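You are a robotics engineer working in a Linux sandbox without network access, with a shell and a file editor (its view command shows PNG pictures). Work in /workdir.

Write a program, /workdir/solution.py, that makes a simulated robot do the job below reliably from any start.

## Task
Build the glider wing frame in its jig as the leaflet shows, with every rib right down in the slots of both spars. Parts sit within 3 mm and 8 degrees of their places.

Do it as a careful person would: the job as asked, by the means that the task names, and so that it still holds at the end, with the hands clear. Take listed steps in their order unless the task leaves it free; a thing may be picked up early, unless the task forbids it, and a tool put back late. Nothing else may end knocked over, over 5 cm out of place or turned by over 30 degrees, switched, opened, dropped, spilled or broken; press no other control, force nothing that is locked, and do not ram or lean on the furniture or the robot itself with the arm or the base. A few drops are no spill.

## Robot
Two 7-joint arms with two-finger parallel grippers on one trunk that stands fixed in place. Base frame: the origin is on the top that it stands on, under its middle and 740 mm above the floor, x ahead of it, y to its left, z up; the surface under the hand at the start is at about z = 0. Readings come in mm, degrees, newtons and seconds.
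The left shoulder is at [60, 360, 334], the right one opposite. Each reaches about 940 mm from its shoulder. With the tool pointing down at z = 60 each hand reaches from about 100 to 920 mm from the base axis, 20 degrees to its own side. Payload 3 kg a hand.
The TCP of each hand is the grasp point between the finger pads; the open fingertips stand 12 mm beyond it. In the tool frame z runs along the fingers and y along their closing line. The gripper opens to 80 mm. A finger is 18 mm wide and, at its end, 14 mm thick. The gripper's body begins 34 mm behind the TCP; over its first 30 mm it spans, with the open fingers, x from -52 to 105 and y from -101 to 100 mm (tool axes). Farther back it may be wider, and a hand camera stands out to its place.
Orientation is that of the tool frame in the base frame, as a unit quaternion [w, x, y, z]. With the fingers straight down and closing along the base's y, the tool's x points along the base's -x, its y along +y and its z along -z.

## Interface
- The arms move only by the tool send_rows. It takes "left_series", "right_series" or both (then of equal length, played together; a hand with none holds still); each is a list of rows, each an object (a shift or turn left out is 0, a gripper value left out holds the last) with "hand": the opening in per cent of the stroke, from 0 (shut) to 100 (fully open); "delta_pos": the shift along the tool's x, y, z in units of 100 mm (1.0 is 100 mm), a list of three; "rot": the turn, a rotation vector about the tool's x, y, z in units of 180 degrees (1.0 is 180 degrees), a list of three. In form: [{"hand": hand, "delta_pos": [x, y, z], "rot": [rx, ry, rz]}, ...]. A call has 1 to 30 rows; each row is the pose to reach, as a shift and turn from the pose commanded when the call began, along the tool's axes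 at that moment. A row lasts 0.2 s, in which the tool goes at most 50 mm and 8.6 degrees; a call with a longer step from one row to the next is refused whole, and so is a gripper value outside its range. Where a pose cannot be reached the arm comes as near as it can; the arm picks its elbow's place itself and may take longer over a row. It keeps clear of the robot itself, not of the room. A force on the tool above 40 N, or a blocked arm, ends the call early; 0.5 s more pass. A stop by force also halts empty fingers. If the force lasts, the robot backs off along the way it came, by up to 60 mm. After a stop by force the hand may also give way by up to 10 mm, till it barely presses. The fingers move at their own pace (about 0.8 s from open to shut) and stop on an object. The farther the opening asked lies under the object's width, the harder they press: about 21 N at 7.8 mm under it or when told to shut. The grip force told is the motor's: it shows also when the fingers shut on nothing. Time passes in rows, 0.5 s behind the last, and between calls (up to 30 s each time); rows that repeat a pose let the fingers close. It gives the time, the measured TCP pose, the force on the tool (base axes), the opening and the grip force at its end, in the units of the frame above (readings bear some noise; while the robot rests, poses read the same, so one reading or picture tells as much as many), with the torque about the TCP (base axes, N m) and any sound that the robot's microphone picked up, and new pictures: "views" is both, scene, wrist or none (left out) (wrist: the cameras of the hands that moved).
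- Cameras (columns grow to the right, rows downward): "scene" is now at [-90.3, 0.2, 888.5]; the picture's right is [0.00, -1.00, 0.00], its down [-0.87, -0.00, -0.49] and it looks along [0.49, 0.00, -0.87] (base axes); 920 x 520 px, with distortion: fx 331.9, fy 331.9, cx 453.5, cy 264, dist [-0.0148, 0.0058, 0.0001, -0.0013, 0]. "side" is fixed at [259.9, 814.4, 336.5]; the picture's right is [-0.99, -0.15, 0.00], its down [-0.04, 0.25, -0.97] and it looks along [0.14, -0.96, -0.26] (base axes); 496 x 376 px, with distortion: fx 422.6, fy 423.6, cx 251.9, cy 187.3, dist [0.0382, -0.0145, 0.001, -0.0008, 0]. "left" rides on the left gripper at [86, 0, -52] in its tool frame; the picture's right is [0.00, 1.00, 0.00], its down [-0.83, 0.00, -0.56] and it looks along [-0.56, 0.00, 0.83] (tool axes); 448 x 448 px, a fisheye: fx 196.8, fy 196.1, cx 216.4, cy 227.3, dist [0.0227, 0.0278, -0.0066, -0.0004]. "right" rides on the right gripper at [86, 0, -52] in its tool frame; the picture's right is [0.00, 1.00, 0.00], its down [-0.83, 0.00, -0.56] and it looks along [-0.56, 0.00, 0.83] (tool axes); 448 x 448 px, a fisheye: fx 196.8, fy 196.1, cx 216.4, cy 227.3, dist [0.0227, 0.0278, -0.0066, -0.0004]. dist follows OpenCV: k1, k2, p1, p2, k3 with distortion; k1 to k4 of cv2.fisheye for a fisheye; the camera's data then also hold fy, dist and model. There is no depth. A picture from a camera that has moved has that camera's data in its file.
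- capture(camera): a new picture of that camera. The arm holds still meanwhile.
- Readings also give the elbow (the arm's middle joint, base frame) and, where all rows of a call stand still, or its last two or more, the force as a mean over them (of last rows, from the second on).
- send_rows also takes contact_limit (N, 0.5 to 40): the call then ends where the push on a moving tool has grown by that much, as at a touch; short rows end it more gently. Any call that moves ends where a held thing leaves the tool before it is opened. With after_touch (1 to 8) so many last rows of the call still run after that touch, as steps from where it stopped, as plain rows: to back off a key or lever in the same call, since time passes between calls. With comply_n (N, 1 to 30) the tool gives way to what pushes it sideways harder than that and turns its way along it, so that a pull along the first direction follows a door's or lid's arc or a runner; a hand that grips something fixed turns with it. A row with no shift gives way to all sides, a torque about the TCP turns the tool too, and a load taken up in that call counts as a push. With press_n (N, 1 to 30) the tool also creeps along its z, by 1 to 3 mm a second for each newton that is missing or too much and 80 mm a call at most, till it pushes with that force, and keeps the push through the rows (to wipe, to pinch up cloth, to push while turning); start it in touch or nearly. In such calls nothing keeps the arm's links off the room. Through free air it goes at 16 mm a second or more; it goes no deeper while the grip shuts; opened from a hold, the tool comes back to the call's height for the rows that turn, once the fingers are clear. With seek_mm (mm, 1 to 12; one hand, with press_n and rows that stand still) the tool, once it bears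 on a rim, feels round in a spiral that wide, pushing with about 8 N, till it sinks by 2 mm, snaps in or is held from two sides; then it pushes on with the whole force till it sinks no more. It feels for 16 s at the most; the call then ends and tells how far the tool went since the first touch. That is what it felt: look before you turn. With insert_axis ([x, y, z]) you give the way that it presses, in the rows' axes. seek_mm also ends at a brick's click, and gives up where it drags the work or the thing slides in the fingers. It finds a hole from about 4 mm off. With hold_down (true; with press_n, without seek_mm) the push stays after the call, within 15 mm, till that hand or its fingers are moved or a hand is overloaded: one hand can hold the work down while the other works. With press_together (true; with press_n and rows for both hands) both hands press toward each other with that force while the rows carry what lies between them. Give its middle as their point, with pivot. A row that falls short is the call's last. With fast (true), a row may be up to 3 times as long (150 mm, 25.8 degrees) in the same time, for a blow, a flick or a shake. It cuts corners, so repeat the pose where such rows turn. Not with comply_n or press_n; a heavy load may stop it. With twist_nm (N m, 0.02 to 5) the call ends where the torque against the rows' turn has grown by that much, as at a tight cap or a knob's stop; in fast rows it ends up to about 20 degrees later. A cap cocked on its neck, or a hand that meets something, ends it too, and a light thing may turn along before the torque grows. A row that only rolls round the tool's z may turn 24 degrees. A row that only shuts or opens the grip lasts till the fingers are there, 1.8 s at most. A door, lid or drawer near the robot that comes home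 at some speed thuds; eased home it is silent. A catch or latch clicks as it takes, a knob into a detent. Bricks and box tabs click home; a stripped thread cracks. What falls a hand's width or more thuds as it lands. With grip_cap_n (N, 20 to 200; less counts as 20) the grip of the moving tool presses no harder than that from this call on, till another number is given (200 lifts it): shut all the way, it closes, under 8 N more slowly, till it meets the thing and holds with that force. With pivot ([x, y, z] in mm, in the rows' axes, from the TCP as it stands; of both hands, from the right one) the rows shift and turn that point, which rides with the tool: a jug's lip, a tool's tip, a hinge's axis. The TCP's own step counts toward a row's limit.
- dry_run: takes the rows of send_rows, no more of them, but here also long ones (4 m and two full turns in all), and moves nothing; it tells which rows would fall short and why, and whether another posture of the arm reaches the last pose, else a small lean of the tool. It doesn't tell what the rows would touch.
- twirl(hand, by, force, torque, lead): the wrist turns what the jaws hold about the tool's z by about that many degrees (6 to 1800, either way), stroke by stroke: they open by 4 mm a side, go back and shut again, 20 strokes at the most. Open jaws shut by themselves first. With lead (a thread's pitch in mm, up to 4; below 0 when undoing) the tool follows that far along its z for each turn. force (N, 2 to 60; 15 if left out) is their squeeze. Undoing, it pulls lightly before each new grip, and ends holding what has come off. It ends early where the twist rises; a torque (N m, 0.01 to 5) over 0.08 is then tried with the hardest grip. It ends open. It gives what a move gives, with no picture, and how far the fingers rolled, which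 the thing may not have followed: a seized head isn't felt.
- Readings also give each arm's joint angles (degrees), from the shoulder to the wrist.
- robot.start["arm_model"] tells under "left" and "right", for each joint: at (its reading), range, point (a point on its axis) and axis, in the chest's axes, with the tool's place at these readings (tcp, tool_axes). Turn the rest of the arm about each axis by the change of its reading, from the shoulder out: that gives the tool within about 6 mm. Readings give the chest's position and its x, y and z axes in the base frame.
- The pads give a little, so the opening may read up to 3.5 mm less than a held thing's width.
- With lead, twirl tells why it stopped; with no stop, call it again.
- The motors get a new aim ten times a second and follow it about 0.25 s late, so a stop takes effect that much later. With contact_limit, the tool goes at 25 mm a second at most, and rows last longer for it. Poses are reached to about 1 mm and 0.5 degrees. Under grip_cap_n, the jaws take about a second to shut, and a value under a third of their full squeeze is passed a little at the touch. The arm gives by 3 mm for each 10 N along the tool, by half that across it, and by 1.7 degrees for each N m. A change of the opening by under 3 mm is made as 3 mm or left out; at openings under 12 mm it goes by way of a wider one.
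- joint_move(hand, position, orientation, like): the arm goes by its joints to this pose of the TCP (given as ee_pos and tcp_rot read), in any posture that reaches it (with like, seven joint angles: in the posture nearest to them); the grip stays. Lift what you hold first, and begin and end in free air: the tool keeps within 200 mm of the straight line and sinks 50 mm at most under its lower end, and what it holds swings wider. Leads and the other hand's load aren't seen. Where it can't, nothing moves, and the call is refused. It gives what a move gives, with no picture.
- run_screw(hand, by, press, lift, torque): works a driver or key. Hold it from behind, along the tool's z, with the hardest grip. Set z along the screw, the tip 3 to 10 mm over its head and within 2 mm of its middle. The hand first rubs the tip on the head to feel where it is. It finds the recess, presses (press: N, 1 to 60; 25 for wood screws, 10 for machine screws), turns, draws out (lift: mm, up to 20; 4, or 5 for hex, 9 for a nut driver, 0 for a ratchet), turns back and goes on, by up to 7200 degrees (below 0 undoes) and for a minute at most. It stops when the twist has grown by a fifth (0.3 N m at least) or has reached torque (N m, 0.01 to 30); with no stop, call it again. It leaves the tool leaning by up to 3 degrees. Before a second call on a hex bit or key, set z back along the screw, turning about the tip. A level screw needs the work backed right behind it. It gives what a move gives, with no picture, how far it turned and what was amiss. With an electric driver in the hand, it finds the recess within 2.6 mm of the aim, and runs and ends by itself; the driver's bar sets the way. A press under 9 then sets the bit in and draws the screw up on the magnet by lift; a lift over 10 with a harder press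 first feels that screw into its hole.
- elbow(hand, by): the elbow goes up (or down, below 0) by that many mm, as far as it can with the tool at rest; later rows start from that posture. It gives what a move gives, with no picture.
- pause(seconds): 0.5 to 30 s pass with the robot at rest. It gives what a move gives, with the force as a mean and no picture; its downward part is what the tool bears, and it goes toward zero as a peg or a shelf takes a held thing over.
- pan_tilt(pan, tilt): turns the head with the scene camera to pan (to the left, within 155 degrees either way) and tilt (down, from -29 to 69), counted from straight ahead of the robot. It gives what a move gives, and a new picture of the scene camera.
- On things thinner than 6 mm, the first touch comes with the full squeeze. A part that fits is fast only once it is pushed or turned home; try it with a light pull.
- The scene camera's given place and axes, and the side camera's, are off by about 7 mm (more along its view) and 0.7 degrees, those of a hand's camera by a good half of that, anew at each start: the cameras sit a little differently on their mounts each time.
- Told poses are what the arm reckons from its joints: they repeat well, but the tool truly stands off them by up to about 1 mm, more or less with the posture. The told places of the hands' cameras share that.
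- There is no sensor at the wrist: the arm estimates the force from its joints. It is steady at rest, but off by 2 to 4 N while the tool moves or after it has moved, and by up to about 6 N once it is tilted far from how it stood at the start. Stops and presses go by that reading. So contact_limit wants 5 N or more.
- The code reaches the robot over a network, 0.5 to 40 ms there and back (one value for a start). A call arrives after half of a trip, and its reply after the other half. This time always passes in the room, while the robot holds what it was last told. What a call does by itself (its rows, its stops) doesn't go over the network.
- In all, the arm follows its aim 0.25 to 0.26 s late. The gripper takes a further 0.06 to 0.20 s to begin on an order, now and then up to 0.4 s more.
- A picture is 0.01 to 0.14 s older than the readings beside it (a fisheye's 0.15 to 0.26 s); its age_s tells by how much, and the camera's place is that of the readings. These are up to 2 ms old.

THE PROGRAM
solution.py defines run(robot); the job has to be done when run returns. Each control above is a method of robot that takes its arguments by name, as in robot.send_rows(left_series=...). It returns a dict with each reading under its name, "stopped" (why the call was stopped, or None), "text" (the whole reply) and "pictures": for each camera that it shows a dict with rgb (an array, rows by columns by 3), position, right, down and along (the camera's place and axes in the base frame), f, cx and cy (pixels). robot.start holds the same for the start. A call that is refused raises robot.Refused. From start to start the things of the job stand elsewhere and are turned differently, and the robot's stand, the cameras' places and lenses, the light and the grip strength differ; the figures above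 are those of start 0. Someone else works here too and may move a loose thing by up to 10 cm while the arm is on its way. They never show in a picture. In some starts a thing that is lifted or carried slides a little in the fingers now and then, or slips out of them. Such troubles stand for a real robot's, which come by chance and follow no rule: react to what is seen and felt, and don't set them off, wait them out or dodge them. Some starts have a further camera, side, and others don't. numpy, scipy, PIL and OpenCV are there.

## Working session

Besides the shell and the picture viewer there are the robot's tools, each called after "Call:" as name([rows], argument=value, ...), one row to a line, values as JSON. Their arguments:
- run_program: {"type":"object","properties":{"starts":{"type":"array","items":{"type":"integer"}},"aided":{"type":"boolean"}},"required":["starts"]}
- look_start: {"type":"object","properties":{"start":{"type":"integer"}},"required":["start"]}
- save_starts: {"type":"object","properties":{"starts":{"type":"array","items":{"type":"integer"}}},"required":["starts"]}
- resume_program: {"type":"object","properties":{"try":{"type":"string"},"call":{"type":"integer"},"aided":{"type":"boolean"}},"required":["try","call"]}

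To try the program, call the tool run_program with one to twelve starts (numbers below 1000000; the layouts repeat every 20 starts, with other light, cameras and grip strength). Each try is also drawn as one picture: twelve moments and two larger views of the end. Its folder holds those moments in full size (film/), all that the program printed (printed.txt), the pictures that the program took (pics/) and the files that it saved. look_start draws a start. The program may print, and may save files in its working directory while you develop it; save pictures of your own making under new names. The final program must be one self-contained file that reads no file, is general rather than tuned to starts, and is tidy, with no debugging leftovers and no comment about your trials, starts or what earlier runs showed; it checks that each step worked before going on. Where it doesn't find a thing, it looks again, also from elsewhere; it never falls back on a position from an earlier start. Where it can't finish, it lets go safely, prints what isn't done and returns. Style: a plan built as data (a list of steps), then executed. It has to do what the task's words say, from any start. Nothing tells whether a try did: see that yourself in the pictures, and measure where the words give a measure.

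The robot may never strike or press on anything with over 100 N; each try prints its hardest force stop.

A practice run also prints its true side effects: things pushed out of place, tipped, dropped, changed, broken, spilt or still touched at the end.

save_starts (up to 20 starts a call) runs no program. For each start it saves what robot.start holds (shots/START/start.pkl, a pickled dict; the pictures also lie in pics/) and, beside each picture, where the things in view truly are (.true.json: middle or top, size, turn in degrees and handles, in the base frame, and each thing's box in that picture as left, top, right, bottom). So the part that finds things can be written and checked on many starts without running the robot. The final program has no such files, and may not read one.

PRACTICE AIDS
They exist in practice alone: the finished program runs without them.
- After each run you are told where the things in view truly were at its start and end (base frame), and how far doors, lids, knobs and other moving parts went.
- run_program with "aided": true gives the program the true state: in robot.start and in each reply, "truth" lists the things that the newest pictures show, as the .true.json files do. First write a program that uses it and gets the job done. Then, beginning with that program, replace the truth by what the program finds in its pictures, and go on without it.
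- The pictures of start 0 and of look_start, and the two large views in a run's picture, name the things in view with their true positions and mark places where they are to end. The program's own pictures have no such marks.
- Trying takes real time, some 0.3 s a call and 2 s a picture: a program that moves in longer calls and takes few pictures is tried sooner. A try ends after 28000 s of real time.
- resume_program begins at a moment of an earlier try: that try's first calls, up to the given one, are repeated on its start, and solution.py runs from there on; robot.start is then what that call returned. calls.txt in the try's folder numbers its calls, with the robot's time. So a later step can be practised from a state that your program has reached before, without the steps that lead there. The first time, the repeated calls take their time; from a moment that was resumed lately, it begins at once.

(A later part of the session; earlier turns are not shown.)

```bash
cd /workdir && cat src/e_bench.py
```

```text
# ---------------------------------------------------------------- finding, taking and fitting parts

HEAD_TURNS = [(0, 0), (18, -4), (-18, -4), (0, -12)]
SEARCH = [(0, 0), (-1.5, 0), (1.5, 0), (0, 1.5), (0, -1.5), (-3, 0), (3, 0)]
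SEARCH_ALONG = [(-4.5, 0), (4.5, 0), (-6, 0), (6, 0)]


@dataclass
class Grasp:
    """How to take a part: the tool's pose, the way up from there, and the part's pose in the tool."""
    tool: Pose
    up: np.ndarray
    held: Pose
    opening: float

    @property
    def ready(self):
        return self.tool.shifted(45 * self.up)


class Bench:
    """What is known of the bench, and the skills for working at it."""

    def __init__(self, robot):
        self.robot = robot
        self.left, self.right = Arm(robot, 'left'), Arm(robot, 'right')
        self.head_error = Pose()
        self.jig = self.leaflet = None
        self.loose = {kind: [] for kind in KINDS}
        self.seated, self.emptied = [], []
        self.last_arm = self.left

    # -- what stands where

    def fitted(self):
        """The parts already in their seats, as bodies."""
        return [(kind.shape, self.jig * seat) for kind, seat in self.seated]

    def fixed(self):
        return [(JIG_SHAPE, self.jig), (LEAFLET_SHAPE, self.leaflet)] + self.fitted()

    def lookalikes(self):
        """What has the colours of loose parts but is none."""
        return [(JIG_RIM, self.jig), (LEAFLET_SHAPE, self.leaflet)] + self.fitted()

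    def is_seated(self, seat):
        return any(seat is other for _, other in self.seated)

    def missing(self, kind):
        return kind.count - sum(other is kind for other, _ in self.seated)

    def bodies(self, without=None):
        """All that can hide a part or be knocked, but for the loose part with the pose without."""
        loose = [(kind.shape, pose) for kind, poses in self.loose.items() for pose in poses[:self.missing(kind)] if pose is not without]
        return self.fixed() + loose

    def room(self, arm, tool, points, bodies):
        """How far these points of the tool stay from everything, up to 20 mm; less where the pose strains the arm."""
        return min(clearance(tool(points), bodies + [(KEEP_OUT, self.jig)]), 20 - 10 * arm.strain(tool))

    # -- moving about

    def travel(self, arm, goal, opening=None):
        """Takes the hand to the goal by the first of several ways that keeps clear, else by the clearest."""
        def raised(pose):
            return pose.shifted(max(0, 120 - pose.p[2]) * Z)

        def in_aisle(pose):
            return raised(pose).shifted((175 - self.jig.inv()(pose.p)[0]) * self.jig.R @ X)

        start, bodies = arm.aim, self.bodies()
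        points = np.r_[HAND_POINTS, finger_points(max(arm.gap, opening or 0))[::5]]
        if arm.kind:
            points = np.r_[points, arm.held(arm.kind.shape.points[::3])]
        halfway = Pose((in_aisle(start).p + in_aisle(goal).p) / 2, attitude((heading(start) + heading(goal)) / 2))
        enough = min(self.room(arm, pose, points, bodies) for pose in (start, goal)) - 1
        best = (-np.inf, None)
        for way in ([goal], [raised(start), raised(goal), goal], [raised(start), in_aisle(start), halfway, in_aisle(goal), raised(goal), goal]):
            room = min(self.room(arm, pose, points, bodies) for a, b in zip([start] + way, way) for pose in between(a, b, 25, 15))
            best = max(best, (room, way), key=lambda option: option[0])
            if room >= enough:
                break
        arm.move(*best[1], pace=30 if arm.kind else 45, opening=opening)

    def parking(self, arm):
        return self.jig * Pose((265, 340 * arm.sign, 250), attitude())

    def park(self, *arms):
        for arm in arms:
            if arm.aim.off(self.parking(arm))[0] > 10:
                self.travel(arm, self.parking(arm))
            arm.unwind()

    def draw_back(self):
        """Takes both hands from where they began, first toward the robot and then to the sides."""
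        for arm in (self.left, self.right):
            arm.move(arm.aim.shifted((min(0, 500 - arm.aim.p[0]), 0, 20)), self.parking(arm), opening=22)

    # -- the head's camera

    def head_views(self, first=0):
        """Pictures from the head, each time turned another way."""
        middle = self.jig((150, 0, 0)) if self.jig else 400 * X
        for pan, tilt in HEAD_TURNS[first:] + HEAD_TURNS[:first]:
            reply = self.robot.pan_tilt(pan=float(np.degrees(np.arctan2(middle[1], middle[0] + 90)) + pan), tilt=62 + tilt)
            view = View(reply['pictures']['scene'])
            view.pose = view.pose * self.head_error
            yield view

    def spot_jig(self):
        """A view from the head that shows the jig, and the jig's pose in it."""
        for view in self.head_views():
            for _, rough in sweep([view], GREEN, JIG_PATTERN, [], (450, 0), 400, 3, np.arange(-90, 90, 1.5), (BOARD_HEIGHT,))[:2]:
                pose, share = fit_lines(JIG_LINES, rough, [view], [], (5, 5, 0, 0, 0, 2), np.zeros(6), (3, 2))
                if share > 0.45:
                    return view, pose
        raise Trouble('the jig is not to be seen')

    def find_jig(self):
        self.jig = self.spot_jig()[1]

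    def find_leaflet(self):
        for view in self.head_views():
            for score, pose in sweep([view], INK, LEAFLET_PATTERN, [(JIG_SHAPE, self.jig)], (550, 0), 300, 2, range(-45, 46))[:1]:
                if score > 0.45:
                    self.leaflet = pose
                    return
        raise Trouble('the leaflet is not to be seen')

    def calibrate_head(self):
        """Corrects the head's camera till it sees the jig where the hands' cameras do."""
        view, seen = self.spot_jig()
        told, view.pose = view.pose, self.jig * seen.inv() * view.pose
        fit_lines(JIG_LINES, self.jig, [view], [], np.zeros(6), (7, 7, 10, 0.5, 0.5, 0.5), (2, 2))
        self.head_error = self.head_error * told.inv() * view.pose

    def take_stock(self, attempt=0):
        """Lists for each kind the places where such a part is seen, the likeliest first.

        Later attempts look with the head turned another way, and with the hands' cameras.
        """
        views = [next(self.head_views(attempt % len(HEAD_TURNS)))]
        if attempt > 1:
            views += [self.left.look(), self.right.look()]
        masks = self.lookalikes() if attempt else self.fixed()
        for kind in filter(self.missing, KINDS):
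            yaws, lifts = np.arange(-90, 90 if kind.reversible else 270, 1.5), (0 if kind is SADDLE else 8,)
            peaks = [peak for view in views for peak in sweep([view], kind.paint, kind.pattern, masks, self.jig((170, 0, 0)), 430, 3, yaws, lifts)]
            self.loose[kind] = []
            for score, pose in sorted(peaks, key=lambda peak: -peak[0]):
                taken = [(kind.shape, other) for other in self.loose[kind]] + [(KEEP_OUT, self.jig)]
                if score > 0.3 and clearance(pose([kind.middle]), taken) > 10:
                    self.loose[kind].append(pose if abs(pose.yaw) <= 90 else kind.turned(pose, 180))

    # -- the hands' cameras

    def calibrate(self, side):
        """Shows the jig's lines to a hand's camera from several sides: this fixes both the camera and the jig."""
        arm = getattr(self, side)
        for height in (90, 125):
            views = []
            for yaw, pitch in ((-55, 25), (0, 14), (90, 28), (90, -15)):
                R = attitude(-arm.sign * yaw, pitch)
                self.travel(arm, self.jig * Pose((45, 0, height) + turn(Z, -arm.sign * yaw) @ (pitch + 20, 0, 0), R))
                views.append(arm.look())
            yaws = self.jig.yaw + np.arange(-4, 4.1, 0.5)
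            for _, rough in sweep(views, GREEN, JIG_PATTERN, [], self.jig.p, 50, 1.5, yaws, (BOARD_HEIGHT,))[:1]:
                pose, share = fit_lines(JIG_LINES, rough, views, [], (10, 10, 2, 0, 0, 2), (4, 4, 4, 0.5, 0.5, 0.5), (12, 6, 3, 2))
                if share > 0.6:
                    arm.mount = arm.pose.inv() * views[-1].pose
                    if arm is self.left:
                        self.jig = Pose((*pose.p[:2], BOARD_HEIGHT), pose.R)
                    arm.correct(self.jig.p - pose.p)
                    self.park(arm)
                    return
        raise Trouble(f"the {side} hand's camera does not make out the jig's lines")

    def viewpoint(self, arm, kind, pose):
        """A pose of the tool from which its camera sees the whole part, from above and from one side."""
        points, bodies, cover = np.r_[HAND_POINTS, finger_points(arm.gap)[::5]], self.bodies(), hand_cover(arm.gap)
        part, options = pose(kind.shape.points[::7]), []
        for yaw, pitch, bearing, height in itertools.product(range(0, 360, 45), (0, 14), (0, 180, 45, 135, 225, 315), (140, 175)):
            R = attitude(pose.yaw + yaw, pitch)
            tool = Pose(pose(kind.middle + 75 * turn(Z, bearing) @ Y) + height * Z - R @ arm.mount.p, R)
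            camera = tool * arm.mount
            seen = (unit(part - camera.p) @ camera.R[:, 2] > 0.55) & ~hidden(part, camera.p, [(cover, tool)])
            cost = 30 * (1 - seen.mean()) + 0.03 * (height - 140) + 4 * bool(bearing % 180)
            cost += 0.01 * arm.twist(tool) + 0.005 * np.linalg.norm(tool.p - self.jig((100, 0, 0)))
            options.append((self.room(arm, tool, points, bodies) - cost, tool))
        merit, tool = max(options, key=lambda option: option[0])
        if merit < 0:
            raise Trouble(f'there is no room to look at the {kind.name}')
        return tool

    def match(self, kind, pose, views, others):
        """Fits an upright part that stands within a few mm of the pose. Returns its pose and how well it fits."""
        yaw = 600 / kind.length
        for spans, blur in (((8, 5, 7, 0, 0, yaw), 1.5), ((3, 1.5, 2.5, 0, 0, yaw / 3), 1), ((12, 0, 0, 0, 0, 0), 1)):
            pose = align(kind.painted, kind.paint, pose, views, others + [(kind.shape, pose)], spans, blur)
        return refine(kind.shape, pose, views, others, (2, 2, 2, 0.5, 0.2, 2))

    def recognise(self, kind, view, near, others):
        """The pose of the part that the view shows within a hand's width or so of the place near, or None."""
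        yaws = np.arange(0, 180 if kind.reversible else 360, 1.0)
        peaks = sweep([view], kind.paint, kind.pattern, self.lookalikes(), near(kind.middle), 170, 2, yaws, (0, 8))[:2]
        turns = (0, 90) if kind is SADDLE else (0,) if kind.reversible else (0, 180)
        fits = [self.match(kind, kind.turned(start, yaw), [view], others) for start in [near] + [peak for _, peak in peaks] for yaw in turns]
        pose, share = max(fits, key=lambda fit: fit[1])
        return pose if share > 0.5 else None

    def confirm(self, kind, view, pose, others):
        """Corrects the part's place across and its turn in a view along it. Returns its pose and how well it fits."""
        pose = align(kind.painted, kind.paint, pose, [view], others + [(kind.shape, pose)], (0, 2, 0, 0, 0, 150 / kind.length))
        return refine(kind.shape, pose, [view], others, (0.2, 2, 0.1, 0.5, 0.1, 2))

    # -- taking a part

    def plan_grasp(self, arm, kind, pose, others, seat=None, least=0.25):
        """The grasp with enough room, both here and at the seat, that leans least; None if there is none."""
        options = []
        for way, (rank, (pitch, roll)), opening in itertools.product(kind.twins(pose), enumerate(kind.leans), kind.openings):
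            held = Pose(kind.grip, attitude(0, pitch)).inv()
            tipped = Pose(way.p + kind.width / 2 * abs(np.sin(np.radians(roll))) * Z, turn(Z, way.yaw) @ turn(X, roll))
            grasp = Grasp(tipped * held.inv(), tipped.R @ Z, held, opening)
            hand = min(self.room(arm, tool, HAND_POINTS, others) for tool in (grasp.tool, grasp.ready))
            if seat:
                hand = min(hand, self.room(arm, self.seat_for(arm, kind, seat, held) * held.inv(), HAND_POINTS, self.fixed()))
            fingers = clearance(grasp.tool(finger_points(opening)), others + [(kind.shape, pose)])
            room = min(hand / 10, fingers / 2.5, 1)
            options.append((room - 0.005 * rank - 1e-4 * arm.twist(grasp.tool), grasp))
        merit, grasp = max(options, key=lambda option: option[0])
        return grasp if merit > least else None

    def seat_for(self, arm, kind, seat, held):
        """The part's pose in its seat, the way round that suits the arm."""
        return min(kind.twins(self.jig * seat), key=lambda pose: arm.twist(pose * held.inv()))

    def pick(self, kind, seat):
        """Takes a loose part of the kind and returns the arm that holds it.

        Of two ribs it takes the one across the jig from the seat. A place where the hand finds nothing is struck off.
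        """
        self.park(self.left, self.right)
        places = self.loose[kind]
        for _ in range(8):
            if not places:
                break
            index = min(range(len(places[:self.missing(kind)])), key=lambda n: self.jig.inv()(places[n].p)[1] * seat.p[1])
            rough, others = places[index], self.bodies(without=places[index])
            arm = self.right if self.jig.inv()(rough(kind.middle))[1] < -150 else self.left
            self.park(self.left if arm is self.right else self.right)
            self.travel(arm, self.viewpoint(arm, kind, rough), kind.openings[0])
            places[index] = pose = self.recognise(kind, arm.look(), rough, others)
            if not pose:
                del places[index]
                continue
            if np.linalg.norm(pose(kind.middle) - rough(kind.middle)) > 40:
                continue
            grasp = self.plan_grasp(arm, kind, pose, others, seat)
            if not grasp:
                places[index] = self.set_aside(arm, kind, pose, others, seat)
                continue
            self.travel(arm, grasp.ready, grasp.opening)
            pose, share = self.confirm(kind, arm.look(), pose, others)
            grasp = self.plan_grasp(arm, kind, pose, others, seat)
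            if share > 0.35 and grasp:
                places[index] = pose
                self.take(arm, kind, grasp)
                self.emptied.append((kind.shape, places.pop(index)))
                return arm
        raise Trouble(f'no {kind.name} is to be found')

    def take(self, arm, kind, grasp, play=1.5):
        """Closes the fingers on the part, which may lie askew by play mm between them, and lifts it."""
        self.travel(arm, grasp.ready, grasp.opening)
        arm.move(grasp.tool, pace=10, contact_limit=12)
        arm.grip(0)
        if not -3 < arm.gap - kind.width < play:
            arm.grip(grasp.opening)
            raise Trouble(f'the fingers have missed the {kind.name}')
        slip = grasp.held.to(arm.pose.inv() * grasp.tool * grasp.held)
        arm.kind, arm.held, arm.source = kind, grasp.held.nudged(slip * (1, 0, 1, 0, 1, 0)), grasp
        arm.move(arm.aim.shifted(15 * grasp.up), pace=5)
        arm.move(grasp.ready, pace=15)

    def set_down(self, arm, pose, up=Z):
        """Lowers the held part into the pose, or till it touches, and lets go."""
        home = pose * arm.held.inv()
        self.travel(arm, home.shifted(45 * up))
        arm.send(between(arm.aim, home.shifted(15 * up), 10, 8) + between(home.shifted(15 * up), home, 2, 8), contact_limit=10)
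        self.let_go(arm, arm.source.opening, 45 * up)

    def let_go(self, arm, opening, away):
        arm.kind = None
        arm.grip(opening)
        arm.move(arm.aim.shifted(2 * unit(away)), arm.aim.shifted(away), pace=15)

    def set_aside(self, arm, kind, pose, others, seat):
        """Moves the saddle, held by its ends, to the nearest place with room to take it properly. Returns that place."""
        holds = (pose * Pose(R=turn(Z, 90 + skew)) for skew in (0, 15, -15, 28, -28, 40, -40) if kind is SADDLE)
        grasp = next(filter(None, (self.plan_grasp(arm, SADDLE_BY_ENDS, hold, others, least=0.75) for hold in holds)), None)
        moves = sorted(itertools.product(range(-200, 1, 25), range(-75, 76, 25), range(-60, 61, 30)), key=np.linalg.norm)
        for dx, dy, yaw in moves if grasp else ():
            place = Pose(pose.p + self.jig.R @ (dx, dy, 0), turn(Z, yaw) @ pose.R)
            tool = place * pose.inv() * grasp.tool
            if (self.room(arm, tool, HAND_POINTS, others) > 12 and clearance(place(kind.shape.points[::3]), others + self.emptied) > 20
                    and all(self.plan_grasp(arm, kind, kind.turned(place, skew), others, seat, 0.9) for skew in (-12, 12))):
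                self.take(arm, SADDLE_BY_ENDS, grasp, play=20)
                self.set_down(arm, tool * arm.held)
                return place
        raise Trouble(f'there is no room to take the {kind.name}')

    # -- fitting a part

    def level(self, arm, seat):
        """Rests the held rib on top of both spars, beside its slots. That undoes a swing in the fingers and tells its height there."""
        rest = self.jig * seat * Pose((9, 12 * np.sign(seat.p[1]), 19.4), turn(Y, 5.5))
        home = rest * arm.held.inv()
        self.travel(arm, home.shifted(35 * Z))
        arm.move(home.shifted(10 * Z), pace=6, contact_limit=12)
        height = arm.press(home, -5, 8)
        arm.held = home.shifted(height * Z).inv() * rest
        arm.move(arm.aim.shifted(20 * Z), pace=10)

    def line_up(self, arm, seat, height, slack):
        """Holds the part this high over its seat and measures both in one picture. slack: how far it may have moved in the fingers.

        Returns the pose in which the tool has the part in its seat.
        """
        kind, frame, jig = arm.kind, self.fitted(), self.jig
        seat = jig.inv() * self.seat_for(arm, kind, seat, arm.held)
        over = (jig * seat * arm.held.inv()).shifted(height * Z)
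        if arm.aim.off(over)[0] > 40:
            self.travel(arm, over.shifted(25 * Z))
        arm.move(over, pace=10, contact_limit=12)
        view, pose = arm.look(), arm.pose * arm.held
        pose = align(kind.painted.crosswise(), kind.paint, pose, [view], [(kind.shape, pose)], slack, doubt=0.1)
        pose, _ = refine(kind.shape, pose, [view], frame, np.maximum(np.multiply(slack, 0.12), (0, 0.4, 0.3, 0.5, 0.2, 0.3)))
        arm.held = arm.pose.inv() * pose
        if len(frame) >= 2:
            jig, _ = refine(joined([(other.shape, at) for other, at in self.seated]), jig, [view], [(kind.shape, pose)], (1, 1, 0.3, 0, 0, 0.2))
        return jig * seat * arm.held.inv()

    def feel_in(self, arm, home, height, goal, good, force, search):
        """Lowers the held part from the height toward goal, and feels about while it sticks above good. Returns the height reached."""
        for offset in search:
            spot = home.shifted(self.jig.R @ (*offset, 0))
            arm.send(between(arm.aim, spot.shifted(height * Z), 3, 8) + [spot.shifted(height * Z)])
            height = arm.press(spot, goal, force)
            if height < good:
                break
        return height

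    def insert(self, arm, seat, clear, force):
        """Lowers a part that fits loosely from the height clear into its seat."""
        for _ in range(3):
            home = self.line_up(arm, seat, clear + 8, (9, 0, 6, 0, 7, 0))
            if self.feel_in(arm, home, clear + 2, -3, 1.5, force, SEARCH) < 1.5:
                return
            arm.send(between(arm.aim, home.shifted((clear + 20) * Z), 5, 8))
        raise Trouble(f'the {arm.kind.name} does not go into its seat')

    def start_rib(self, arm, seat):
        """Starts the held rib, nose down, in the main spar's slot. Once in there it is not drawn back: the spar would come along."""
        for _ in range(3):
            self.level(arm, seat)
            home = self.line_up(arm, seat * Pose(R=turn(Y, -6)), 28, (8, 0, 0, 0, 0, 0))
            if self.feel_in(arm, home, 22, 5.5, 6.8, 18, SEARCH + SEARCH_ALONG) < 17:
                return
            arm.send(between(arm.aim, home.shifted(40 * Z), 5, 8))
        raise Trouble(f'the {arm.kind.name} does not go into its slot')

    def release(self, arm, seat, away):
        """Leaves the held part in its seat."""
        self.seated.append((arm.kind, seat))
        self.last_arm = arm
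        self.let_go(arm, max(13, 1.6 * arm.kind.width), away * Z)

    def lay(self, kind, seat, clear, force):
        """Fits a spar, the tube or the saddle, which goes home while it is held."""
        if not self.is_seated(seat):
            arm = self.pick(kind, seat)
            self.insert(arm, seat, clear, force)
            self.release(arm, seat, 50)
        return self.check(self.last_arm, kind, seat)

    def slot_in(self, kind, seat):
        """Fits a rib, which is started while it is held and then pressed home."""
        if not self.is_seated(seat):
            arm = self.pick(kind, seat)
            self.start_rib(arm, seat)
            self.release(arm, seat, 20)
        self.press_home(self.last_arm, kind, seat, 13)

    def press_home(self, arm, kind, seat, proud):
        """Presses a rib, which stands up to proud mm high, into both spars in turn with one fingertip."""
        outline = kind.shape.points[:, ::2]

        def press(x, above, goal, force):
            under = outline[np.abs(outline[:, 0] - x) < 9]
            tips = self.jig * seat * Pose((x, 5.5, (under[:, 1] + np.tan(np.radians(10)) * (under[:, 0] - x)).max()), attitude(0, 10))
            home = tips.nudged((0, 0, -12, 0, 0, 0))
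            over = Pose((*home.p[:2], BOARD_HEIGHT + outline[:, 1].max() + 12 + proud + 8), home.R)
            if arm.aim.off(over)[0] > 100:
                self.travel(arm, over.shifted(20 * Z), 0)
            arm.move(over, pace=25, opening=0)
            arm.move(home.shifted((above + 2) * Z), pace=4)
            height = arm.press(home, goal, force)
            arm.move(over, pace=10)
            return height

        rear = press(REAR_AT, proud, 2.5, 20) if proud > 5 else proud
        main = min(proud, 6)
        for force in (20, 28, 32):
            main = press(-5, main + 1, -3, force)
            rear = press(REAR_AT, rear + 1, -3, force)
            if max(main, rear) < 1.4:
                break
        arm.move(arm.aim.shifted(30 * Z))
        if not all(-2 < height < 2.2 for height in (main, rear)):
            raise Trouble(f'the {kind.name} stands {main:.1f} mm high at the main spar and {rear:.1f} mm at the rear one')

    def press_ribs(self):
        """Feels that each rib is still right down, and presses it again."""
        self.park(self.right)
        for kind, seat in sorted((part for part in self.seated if not part[0].reversible), key=lambda part: part[1].p[1]):
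            self.press_home(self.left, kind, seat, 4)

    def check(self, arm, kind, seat):
        """Looks whether a fitted part is in its seat, and returns how far along itself it is off."""
        pose = self.jig * seat
        self.travel(arm, self.viewpoint(arm, kind, pose))
        view, others = arm.look(), [(other.shape, self.jig * at) for other, at in self.seated if at is not seat]
        start = align(kind.painted, kind.paint, pose, [view], others + [(kind.shape, pose)], (25 if kind is TUBE else 5, 0, 0, 0, 0, 0))
        seen, share = refine(kind.shape, start, [view], others, (2, 0.7, 0.5, 1, 0.3, 0.3))
        off = np.abs(pose.to(seen))
        if share < 0.35 or (off > (30 if kind is TUBE else 3, 3, 3, 8, 3, 3)).any():
            self.seated.remove((kind, seat))
            raise Trouble(f'the {kind.name} is not in its seat')
        return pose.to(seen)[0]

    def lay_tube(self, kind, seat, **fit):
        """Lays the tube in the notches, and slides it along them till it stands out alike at both ends."""
        off, held = self.lay(kind, seat, **fit), Pose(kind.grip, attitude()).inv()
        arm = self.last_arm
        tool = self.seat_for(arm, kind, seat, held) * held.inv()
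        for _ in range(3):
            if abs(off) < 1.3:
                break
            self.travel(arm, tool.shifted(45 * Z), 13)
            arm.move(tool, pace=10, contact_limit=12)
            arm.grip(0)
            arm.move(tool.shifted(-off * (self.jig * seat).R @ X), pace=2)
            self.let_go(arm, 13, 50 * Z)
            off = self.check(arm, kind, seat)
        if abs(off) > 2:
            raise Trouble(f'the {kind.name} lies {abs(off):.1f} mm off the middle')

    def hands_clear(self):
        """Puts back what a hand still holds, lifts the hands off the work and parks them."""
        for arm in (self.left, self.right):
            if arm.aim.p[2] < 90:
                arm.move(arm.aim.shifted(2 * Z), arm.aim.shifted(-35 * arm.aim.R @ Z), pace=6)
            if arm.kind:
                self.set_down(arm, arm.source.tool * arm.source.held, arm.source.up)
            self.park(arm)

    def recover(self, attempt):
        """Makes ready for another attempt: hands clear, and a fresh look at where the parts are."""
        if self.jig:
            self.hands_clear()
        if self.leaflet:
            self.take_stock(attempt)
```

```bash
cd /workdir && cat src/f_plan.py; cat dev/log.py; cat dev/mk.py dev/res.py
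```

```text
# ---------------------------------------------------------------- the job


def along_span(x, z):
    return Pose((x, 0, z), turn(Z, 90))


PLAN = [
    ('find the jig', Bench.find_jig, {}),
    ('draw the hands back', Bench.draw_back, {}),
    ('find the leaflet', Bench.find_leaflet, {}),
    ("calibrate the left hand's camera", Bench.calibrate, {'side': 'left'}),
    ("calibrate the right hand's camera", Bench.calibrate, {'side': 'right'}),
    ("calibrate the head's camera", Bench.calibrate_head, {}),
    ('measure where the leaflet stands', Bench.find_leaflet, {}),
    ('find the parts', Bench.take_stock, {}),
    ('rear spar into the jig', Bench.lay, {'kind': REAR_SPAR, 'seat': along_span(REAR_AT, 0), 'clear': 12, 'force': 12}),
    ('main spar into the jig', Bench.lay, {'kind': MAIN_SPAR, 'seat': along_span(0, 0), 'clear': 12, 'force': 12}),
    *[(f'{side} {kind.name} into both spars', Bench.slot_in, {'kind': kind, 'seat': Pose(sign * station * Y)})
      for kind, station in zip((ORANGE_RIB, WHITE_RIB, BLUE_RIB), STATIONS) for side, sign in (('right', -1), ('left', 1))],
    ('every rib right down', Bench.press_ribs, {}),
    ('carbon tube into the notches', Bench.lay_tube, {'kind': TUBE, 'seat': along_span(TUBE_AT, TUBE_SEAT), 'clear': 14, 'force': 12}),
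    ('servo saddle astride the rear spar', Bench.lay, {'kind': SADDLE, 'seat': along_span(REAR_AT, 0), 'clear': 25, 'force': 20}),
    ('hands clear', Bench.hands_clear, {}),
]


ATTEMPTS = 4


def carry_out(bench, name, skill, arguments):
    """Does one step of the plan, if need be in several attempts. Tells whether it is done."""
    for attempt in range(ATTEMPTS):
        try:
            if attempt:
                bench.recover(attempt)
            skill(bench, **arguments)
            return True
        except (Trouble, bench.robot.Refused) as trouble:
            print(f'{name}: {trouble}')
    return False


def run(robot):
    bench = Bench(robot)
    for number, step in enumerate(PLAN):
        if not carry_out(bench, *step):
            print('Not done:', '; '.join(name for name, _, _ in PLAN[number:]))
            carry_out(bench, *PLAN[-1])
            return
    print('The wing frame is built.')
# ---- dev logging (not part of the final program)
import pickle, time, traceback
np.set_printoptions(suppress=True, precision=2, linewidth=220)
_F = None; _ev = []; _T = [0.0]
def LOG(*a):
    print('%6.1f' % _T[0], *a, file=_F, flush=True)
def _p(pose): return '%s%s' % (pose.p.round(1), np.degrees(Rotation.from_matrix(pose.R).as_euler('xyz')).round(1))
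class Spy:
    def __init__(s, robot):
        s.r, s.start, s.Refused, s.known, s.n, s.trace = robot, robot.start, robot.Refused, [], 0, None; s.see(robot.start)
    def see(s, r):
        from scipy.optimize import linear_sum_assignment as lsa
        T = [t for t in (r.get('truth') or []) if any(w in t['name'] for w in ('spar', 'rib', 'tube', 'saddle', 'leaflet', 'carton'))]
        pairs = {}
        if T and s.known:
            C = np.array([[np.linalg.norm(np.array(t['centre']) - k['centre']) + (1e5 if k['name'] != t['name'] else 0) + 20 * abs(max(k['size']) - max(t['size'])) for k in s.known] for t in T])
            pairs = {i: j for i, j in zip(*lsa(C)) if C[i, j] < 1e4}
        for i, t in enumerate(T):
            if i not in pairs: s.known.append(dict(t)); continue
            k = s.known[pairs[i]]; c = np.array(t['centre'])
            if np.linalg.norm(c - k['centre']) > 2.5 or abs(t['tilt'] - k['tilt']) > 5:
                near = min(np.linalg.norm(c - r[h + '_ee_pos']) for h in ('left', 'right')) if 'left_ee_pos' in r else 0
                if near > 60 or t['tilt'] > 30: LOG('   !! moved', t['name'], k['centre'], k['yaw'], '->', t['centre'], t['yaw'], t['tilt'])
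                k.update(t)
    def __getattr__(s, name):
        def f(**kw):
            r = getattr(s.r, name)(**kw); s.n += 1; _T[0] = r.get('t', _T[0]); s.see(r)
            extra = [l for l in r['text'].split('\n') if any(w in l for w in ('leant', 'short', 'sound', 'thud', 'heard', 'left the', 'slid', 'slip', 'click')) and 'truth' not in l]
            if extra or r['stopped']: LOG('   ## call', s.n, r['stopped'], extra)
            for h in ('left', 'right'):
                if h + '_series' in kw or kw.get('hand') == h: print(s.n, h, r['t'], r[h + '_ee_pos'], r[h + '_tcp_rot'], 'elbow', r[h + '_elbow'], r[h + '_joint angles'], r[h + '_force'], r[h + '_finger_gap'], file=_G)
            if getattr(s, 'trace', None) is not None: s.trace.append(r)
            return r
        return f
def _wrap(owner, name, after):
    old = owner[name] if isinstance(owner, dict) else getattr(owner, name)
    def new(*a, **k):
        out = old(*a, **k); after(out, *a, **k); return out
    owner.__setitem__(name, new) if isinstance(owner, dict) else setattr(owner, name, new)
_views = []
def _keep(v):
    if not any(v is w for w in _views): _views.append(v)
    return [i for i, w in enumerate(_views) if w is v][0]
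def _kname(shape): return next((k.name for k in KINDS if shape is k.shape), 'frame')
def _refined(out, shape, pose, views, others, freedom, *a):
    LOG('    refine', _kname(shape), 'v', [_keep(v) for v in views], _p(out[0]), 'step', pose.to(out[0]), 'share %.2f' % out[1])
    _ev.append((_kname(shape), [_keep(v) for v in views], (pose.p, pose.R), (out[0].p, out[0].R), [(_kname(s), p.p, p.R) for s, p in others if _kname(s) != 'frame']))
_wrap(globals(), 'refine', _refined)
_wrap(globals(), 'fit_lines', lambda out, lines, pose, views, *a: LOG('    lines v', [_keep(v) for v in views], _p(out[0]), 'step', pose.to(out[0]), 'share %.2f' % out[1]))
_wrap(Bench, 'plan_grasp', lambda g, *a, **k: LOG('    grasp', g and (_p(g.tool * Pose(R=turn(Y, 180))), g.opening)))
_wrap(Bench, 'take', lambda o, b, arm, kind, g, **k: LOG('  took', kind.name, 'gap', arm.gap, 'slip', g.held.to(arm.held), 'call', b.robot.n))
_wrap(Bench, 'check', lambda o, b, arm, kind, seat: LOG('  check', kind.name, 'off %.1f' % o))
_wrap(Bench, 'line_up', lambda home, b, arm, *a: LOG('  home', _p(home * Pose(R=turn(Y, 180))), 'gap', arm.gap, 'call', b.robot.n))
_wrap(Bench, 'take_stock', lambda o, b, *a: [LOG('  stock', k.name, [(*p.p[:2].round().tolist(), round(p.yaw)) for p in b.loose[k][:4]]) for k in KINDS if b.missing(k)])
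_wrap(Bench, 'find_leaflet', lambda o, b: LOG('  leaflet', _p(b.leaflet)))
_wrap(Arm, 'correct', lambda o, arm, sh: LOG('  bias', arm.bias, 'mount', _p(arm.mount)))
_press = Arm.press
def _press2(arm, home, goal, force):
    arm.robot.trace = tr = []; f0 = arm.push
    try: h = _press(arm, home, goal, force)
    finally: arm.robot.trace = None
    P = [np.array(r[arm.side + '_ee_pos']) + arm.bias - home.p for r in tr]
    LOG('    press %.0f,%.0f -> %.1f |' % (home.p[0], home.p[1], h), ' '.join('%.1f/%.0f' % (p[2], r[arm.side + '_force'][2] - f0) for p, r in zip(P, tr)), '| xy', P[-2][:2] if len(P) > 1 else '')
    return h
Arm.press = _press2
_init = Trouble.__init__
def _tr(self, text): LOG('TROUBLE', text); _init(self, text)
Trouble.__init__ = _tr
_states = {}
_pp = lambda p: p and (p.p.tolist(), p.R.tolist())
def _state(b, name):
    seats = [a.get('seat') for _, _, a in PLAN]
    return dict(name=name, jig=_pp(b.jig), leaflet=_pp(b.leaflet), head_error=_pp(b.head_error), loose=[[_pp(p) for p in b.loose[k]] for k in KINDS],
        seated=[[i for i, s in enumerate(seats) if s is seat][0] for _, seat in b.seated], emptied=[(_kname(s), _pp(p)) for s, p in b.emptied], last=b.last_arm.side,
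        arms=[dict(bias=a.bias.tolist(), mount=_pp(a.mount), aim=_pp(a.aim), rest=a.rest) for a in (b.left, b.right)])
def _restore(S):
    global PLAN
    full = PLAN
    def init(b, robot):
        up = lambda t: t and Pose(*t)
        b.robot, b.jig, b.leaflet, b.head_error = robot, up(S['jig']), up(S['leaflet']), up(S['head_error'])
        b.loose = {k: [up(p) for p in l] for k, l in zip(KINDS, S['loose'])}
        b.seated = [(full[i][2]['kind'], full[i][2]['seat']) for i in S['seated']]
        b.emptied = [(next(k.shape for k in KINDS if k.name == n), up(p)) for n, p in S['emptied']]
        for side, d in zip(('left', 'right'), S['arms']):
            a = Arm.__new__(Arm); a.robot, a.side, a.sign = robot, side, 1 if side == 'left' else -1
            a.bias, a.mount, a.aim, a.rest, a.kind, a.held, a.source = np.array(d['bias']), up(d['mount']), up(d['aim']), d['rest'], None, None, None
            a.read(robot.start); setattr(b, side, a)
        b.last_arm = getattr(b, S['last'])
    Bench.__init__ = init
    first = [n for n, _, _ in full].index(S['name'])
    PLAN = [(n, s if first <= i < first + S.get('steps', 99) else (lambda b, **k: None), a) for i, (n, s, a) in enumerate(full)]
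def _named(name, skill):
    def f(b, **k):
        LOG('STEP', name, 'call', b.robot.n, 'cpu %.0f' % time.process_time()); _states[b.robot.n] = _state(b, name)
        return getattr(b, skill.__name__)(**k)
    return f
_NAMES = {n: getattr(Bench, n) for n in dir(Bench) if callable(getattr(Bench, n))}
def _skill(s):
    return s
PLAN = [(n, _named(n, s), a) for n, s, a in PLAN]
_run = run
def run(robot):
    global _F, _G
    _F, _G = open('log.txt', 'w'), open('trace.txt', 'w', buffering=1)
    try: _run(Spy(robot))
    except Exception: LOG(traceback.format_exc()); raise
    finally:
        LOG('END cpu %.0f' % time.process_time())
        pickle.dump(dict(states=_states, ev=_ev, views=[dict(rgb=v.rgb, p=v.pose.p, R=v.pose.R, focal=v.focal, centre=v.centre, dist=v.dist, fisheye=v.fisheye,
            tool=(v.covers[0][1].p, v.covers[0][1].R, 2 * (-v.covers[0][0].prisms[0].high[1] + 0.3)) if v.covers else None) for v in _views]), open('dev.pkl', 'wb'))
import glob,sys
def src(upto='z'):
    return ''.join(open(f).read() for f in sorted(glob.glob('/workdir/src/?_*.py')) if f.split('/')[-1][0]<=upto)
if __name__=='__main__':
    s=src()
    if len(sys.argv)>1: s+='\n\n'+''.join(open('/workdir/dev/'+f).read() for f in sys.argv[1:])
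    open('/workdir/solution.py','w').write(s.rstrip('\n')+'\n'); print(len(s.split('\n')),'lines')
# python dev/res.py RUN CALL [STEPS]: dev build that resumes at the step begun at this call
import sys,glob,pickle,subprocess
subprocess.run(['python','/workdir/dev/mk.py','log.py'])
S=pickle.load(open(glob.glob(f'/workdir/runs/{sys.argv[1]}*/dev.pkl')[0],'rb'))['states'][int(sys.argv[2])]
if len(sys.argv)>3: S['steps']=int(sys.argv[3])
open('/workdir/solution.py','a').write('\n_restore(%r)\n'%S+''.join(open('/workdir/dev/'+f).read() for f in sys.argv[4:])); print(S['name'])
```

```bash
cd /workdir && cat dev/t12.py; echo ------; cat dev/t13.py; echo -----; cat dev/dv.py; ls runs; ls dev
```

```text
from dv import *
import re
for run in sys.argv[1:]:
    V,EV=loadrun(run); L=open(glob.glob(f'/workdir/runs/{run}/log.txt')[0]).read().split('\n')
    for i,(n,vs,a,b,o) in enumerate(EV):
        if n in KN and i+1<len(EV) and EV[i+1][1]==vs and EV[i-1][1]!=vs and V[vs[0]].gap<KN[n].width+1.5:
            v=V[vs[0]]; k=KN[n]; rib='rib' in n
            kk=[j for j,l in enumerate(L) if 'refine %s v [%d]'%(n,vs[0]) in l][0]; pr=[]
            for l in L[kk+2:]:
                if 'refine frame' in l: continue
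                if 'refine' in l or 'STEP' in l: break
                m=re.search(r'press (\d+),(-?\d+) -> ([\d.-]+) ',l)
                if m: pr.append(m[3])
                if m and float(m[3])<6.8: break
            b2=EV[i+1][3]
            p=align(k.painted.crosswise(),k.paint,a,[v],[(k.shape,a)],(8,0,0,0,0,0) if rib else (9,0,6,0,7,0),doubt=0.1)
            q,sh=refine(k.shape,p,[v],o,(1,.4,.3,.5,.2,.3) if rib else (1,.4,.7,.5,1,.3))
            print(run[2:],n,'old',a.to(b)[::2].round(1),a.to(b2)[::2].round(1),'align',a.to(p)[::2].round(1),'new',a.to(q)[::2].round(1),'%.2f'%sh,' '.join(pr))
------
from dv import *
S=[]
for run in ('036_start19','036_start14','035_start0','035_start8'):
    V,EV=loadrun(run)
    for i,(n,vs,a,b,o) in enumerate(EV):
        if n=='servo saddle' and i+1<len(EV) and EV[i+1][1]==vs and EV[i-1][1]!=vs and V[vs[0]].gap<14:
            S.append((V[vs[0]],a,o)); break
def mk(h,sl,L,W,sv,top,fl,ft,hl,h0,h1):
    return Shape(Prism([(-W, 0)] + slot(0, 5.8, 0, sl) + [(W, 0), (W, h), (-W, h)], -L, L, ACROSS), box(-sv, sv, -6, 6, h, top), box(-fl, fl, -6, 6, h, ft), box(-hl, hl, -2.5, 2.5, h0, h1))
def score(P,show=False):
    sh=mk(*P); tot=0
    for v,a,o in S:
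        p=align(sh.lengthwise(),YELLOW,a,[v],[(sh,a)],(3,0,2.5,0,0,0),doubt=0.02)
        q,s=refine(sh,p,[v],o,(1,.4,.7,.5,.3,.3))
        px,nn,_,_,w=seen_edges(sh,q,v,o); off,st=find_edges(v,px,nn,2)
        tot+=(w*np.exp(-(off/.6)**2)*ramp(st,2,8)).sum()/w.sum()
        if show:
            q2,s2=refine(sh,q,[v],o,(1,.4,1,.5,3,.3)); print(a.to(q)[::2].round(1),'%.2f'%s,a.to(q2)[::2].round(1),'%.2f'%s2)
    return tot/len(S)
P=np.array([17,14,26,20,11.5,35,16,19,14,38,40.]); best=score(P,True)
for step in (1,.5,.5,.25):
    for i in range(len(P)):
        if i in (2,3,10): continue
        for d in (step,-step):
            Q=P.copy(); Q[i]+=d; s=score(Q)
            if s>best+1e-3: P,best=Q,s; break
    print(P,best)
score(P,True)
sh=mk(*P); ims=[]
for v,a,o in S:
    p=align(sh.lengthwise(),YELLOW,a,[v],[(sh,a)],(3,0,2.5,0,0,0),doubt=0.02); q,s=refine(sh,p,[v],o,(1,.4,.7,.5,.3,.3))
    ims.append(draw(v,[(sh,q)],k=5,crop=(200,350,165,265),gain=1.5))
save([ims])
-----
import sys,glob,pickle; sys.path.insert(0,'/workdir/dev')
import mk
from viz import save
exec(mk.src('f'))
np.set_printoptions(suppress=True,precision=2,linewidth=200)
KN={k.name:k for k in KINDS}
def loadrun(run):
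    D=pickle.load(open(sorted(glob.glob(f'/workdir/runs/{run}*/dev.pkl'))[0],'rb')); V=[]
    for d in D['views']:
        v=View(dict(position=d['p'],right=d['R'][:,0],down=d['R'][:,1],along=d['R'][:,2],f=d['focal'][0],fy=d['focal'][1],cx=d['centre'][0],cy=d['centre'][1],dist=d['dist'],model='fisheye' if d['fisheye'] else '',rgb=d['rgb']))
        if d['tool']: v.tool=Pose(*d['tool'][:2]); v.gap=d['tool'][2]; v.covers=[(hand_cover(v.gap),v.tool)]
        V.append(v)
    EV=[(n,vs,Pose(*a),Pose(*b),[(KN[k].shape,Pose(p,R)) for k,p,R in o]) for n,vs,a,b,o in D['ev']]
    return V,EV
def draw(v,items=(),k=2,gain=1.0,others=[],im=None,crop=None):
    im=np.clip(cv2.resize(v.rgb if im is None else im,None,fx=k,fy=k,interpolation=cv2.INTER_CUBIC)*gain,0,255).astype(np.uint8)
    for (shape,pose),col in zip(items,[(255,0,0),(0,255,0),(0,255,255),(255,0,255)]*9):
        px,_,_,rim,_=seen_edges(shape,pose,v,others)
        for p in px: cv2.circle(im,tuple(((p+.5)*k-.5).round().astype(int).tolist()),0 if k<3 else 1,col,-1)
    if crop: im=im[crop[0]*k:crop[1]*k,crop[2]*k:crop[3]*k]
    return np.ascontiguousarray(im[::-1,::-1]) if v.fisheye else im
def like(v,paint,masks=[]): return np.repeat((255*v.likeness(paint)*(.25+.75*v.uncovered(masks))+40*(1-v.uncovered(masks)))[...,None],3,2).astype(np.uint8)
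def P(pose): return '%s%s' % (pose.p.round(1), np.degrees(Rotation.from_matrix(pose.R).as_euler('xyz')).round(1))
002_start1
003_start0
004_start0
005_start0
006_start0
007_start0
008_start0
009_start0
010_start0
011_start0
012_start0
013_start0
014_start0
015_start0
016_start0
017_start0
018_start0
019_start0
020_start0
021_start0
022_start0
023_start0
024_start0
025_start0
026_start0
026_start1
026_start2
026_start3
027_start10
027_start11
027_start12
027_start13
027_start14
027_start15
027_start4
027_start5
027_start6
027_start7
027_start8
027_start9
028_start0
029_start0
030_start0
031_start0
032_start0
033_start0
034_start0
035_start0
035_start8
036_start1
036_start12
036_start14
036_start19
037_start19
base.py
cal0.py
cc.py
colstat.py
core.py
dv.py
e20.py
e24.py
e28.py
fake.py
he0L.pkl
he0left.pkl
he0right.pkl
lib0.py
lib1.py
log.py
mk.py
prof.py
prof2.py
res.py
t1.py
t10.py
t11.py
t12.py
t13.py
t2.py
t3.py
t4.py
t5.py
t6.py
t7.py
t8.py
t9.py
t_find.py
t_sad.py
tr.py
viz.py
vz.py
x1.py
```

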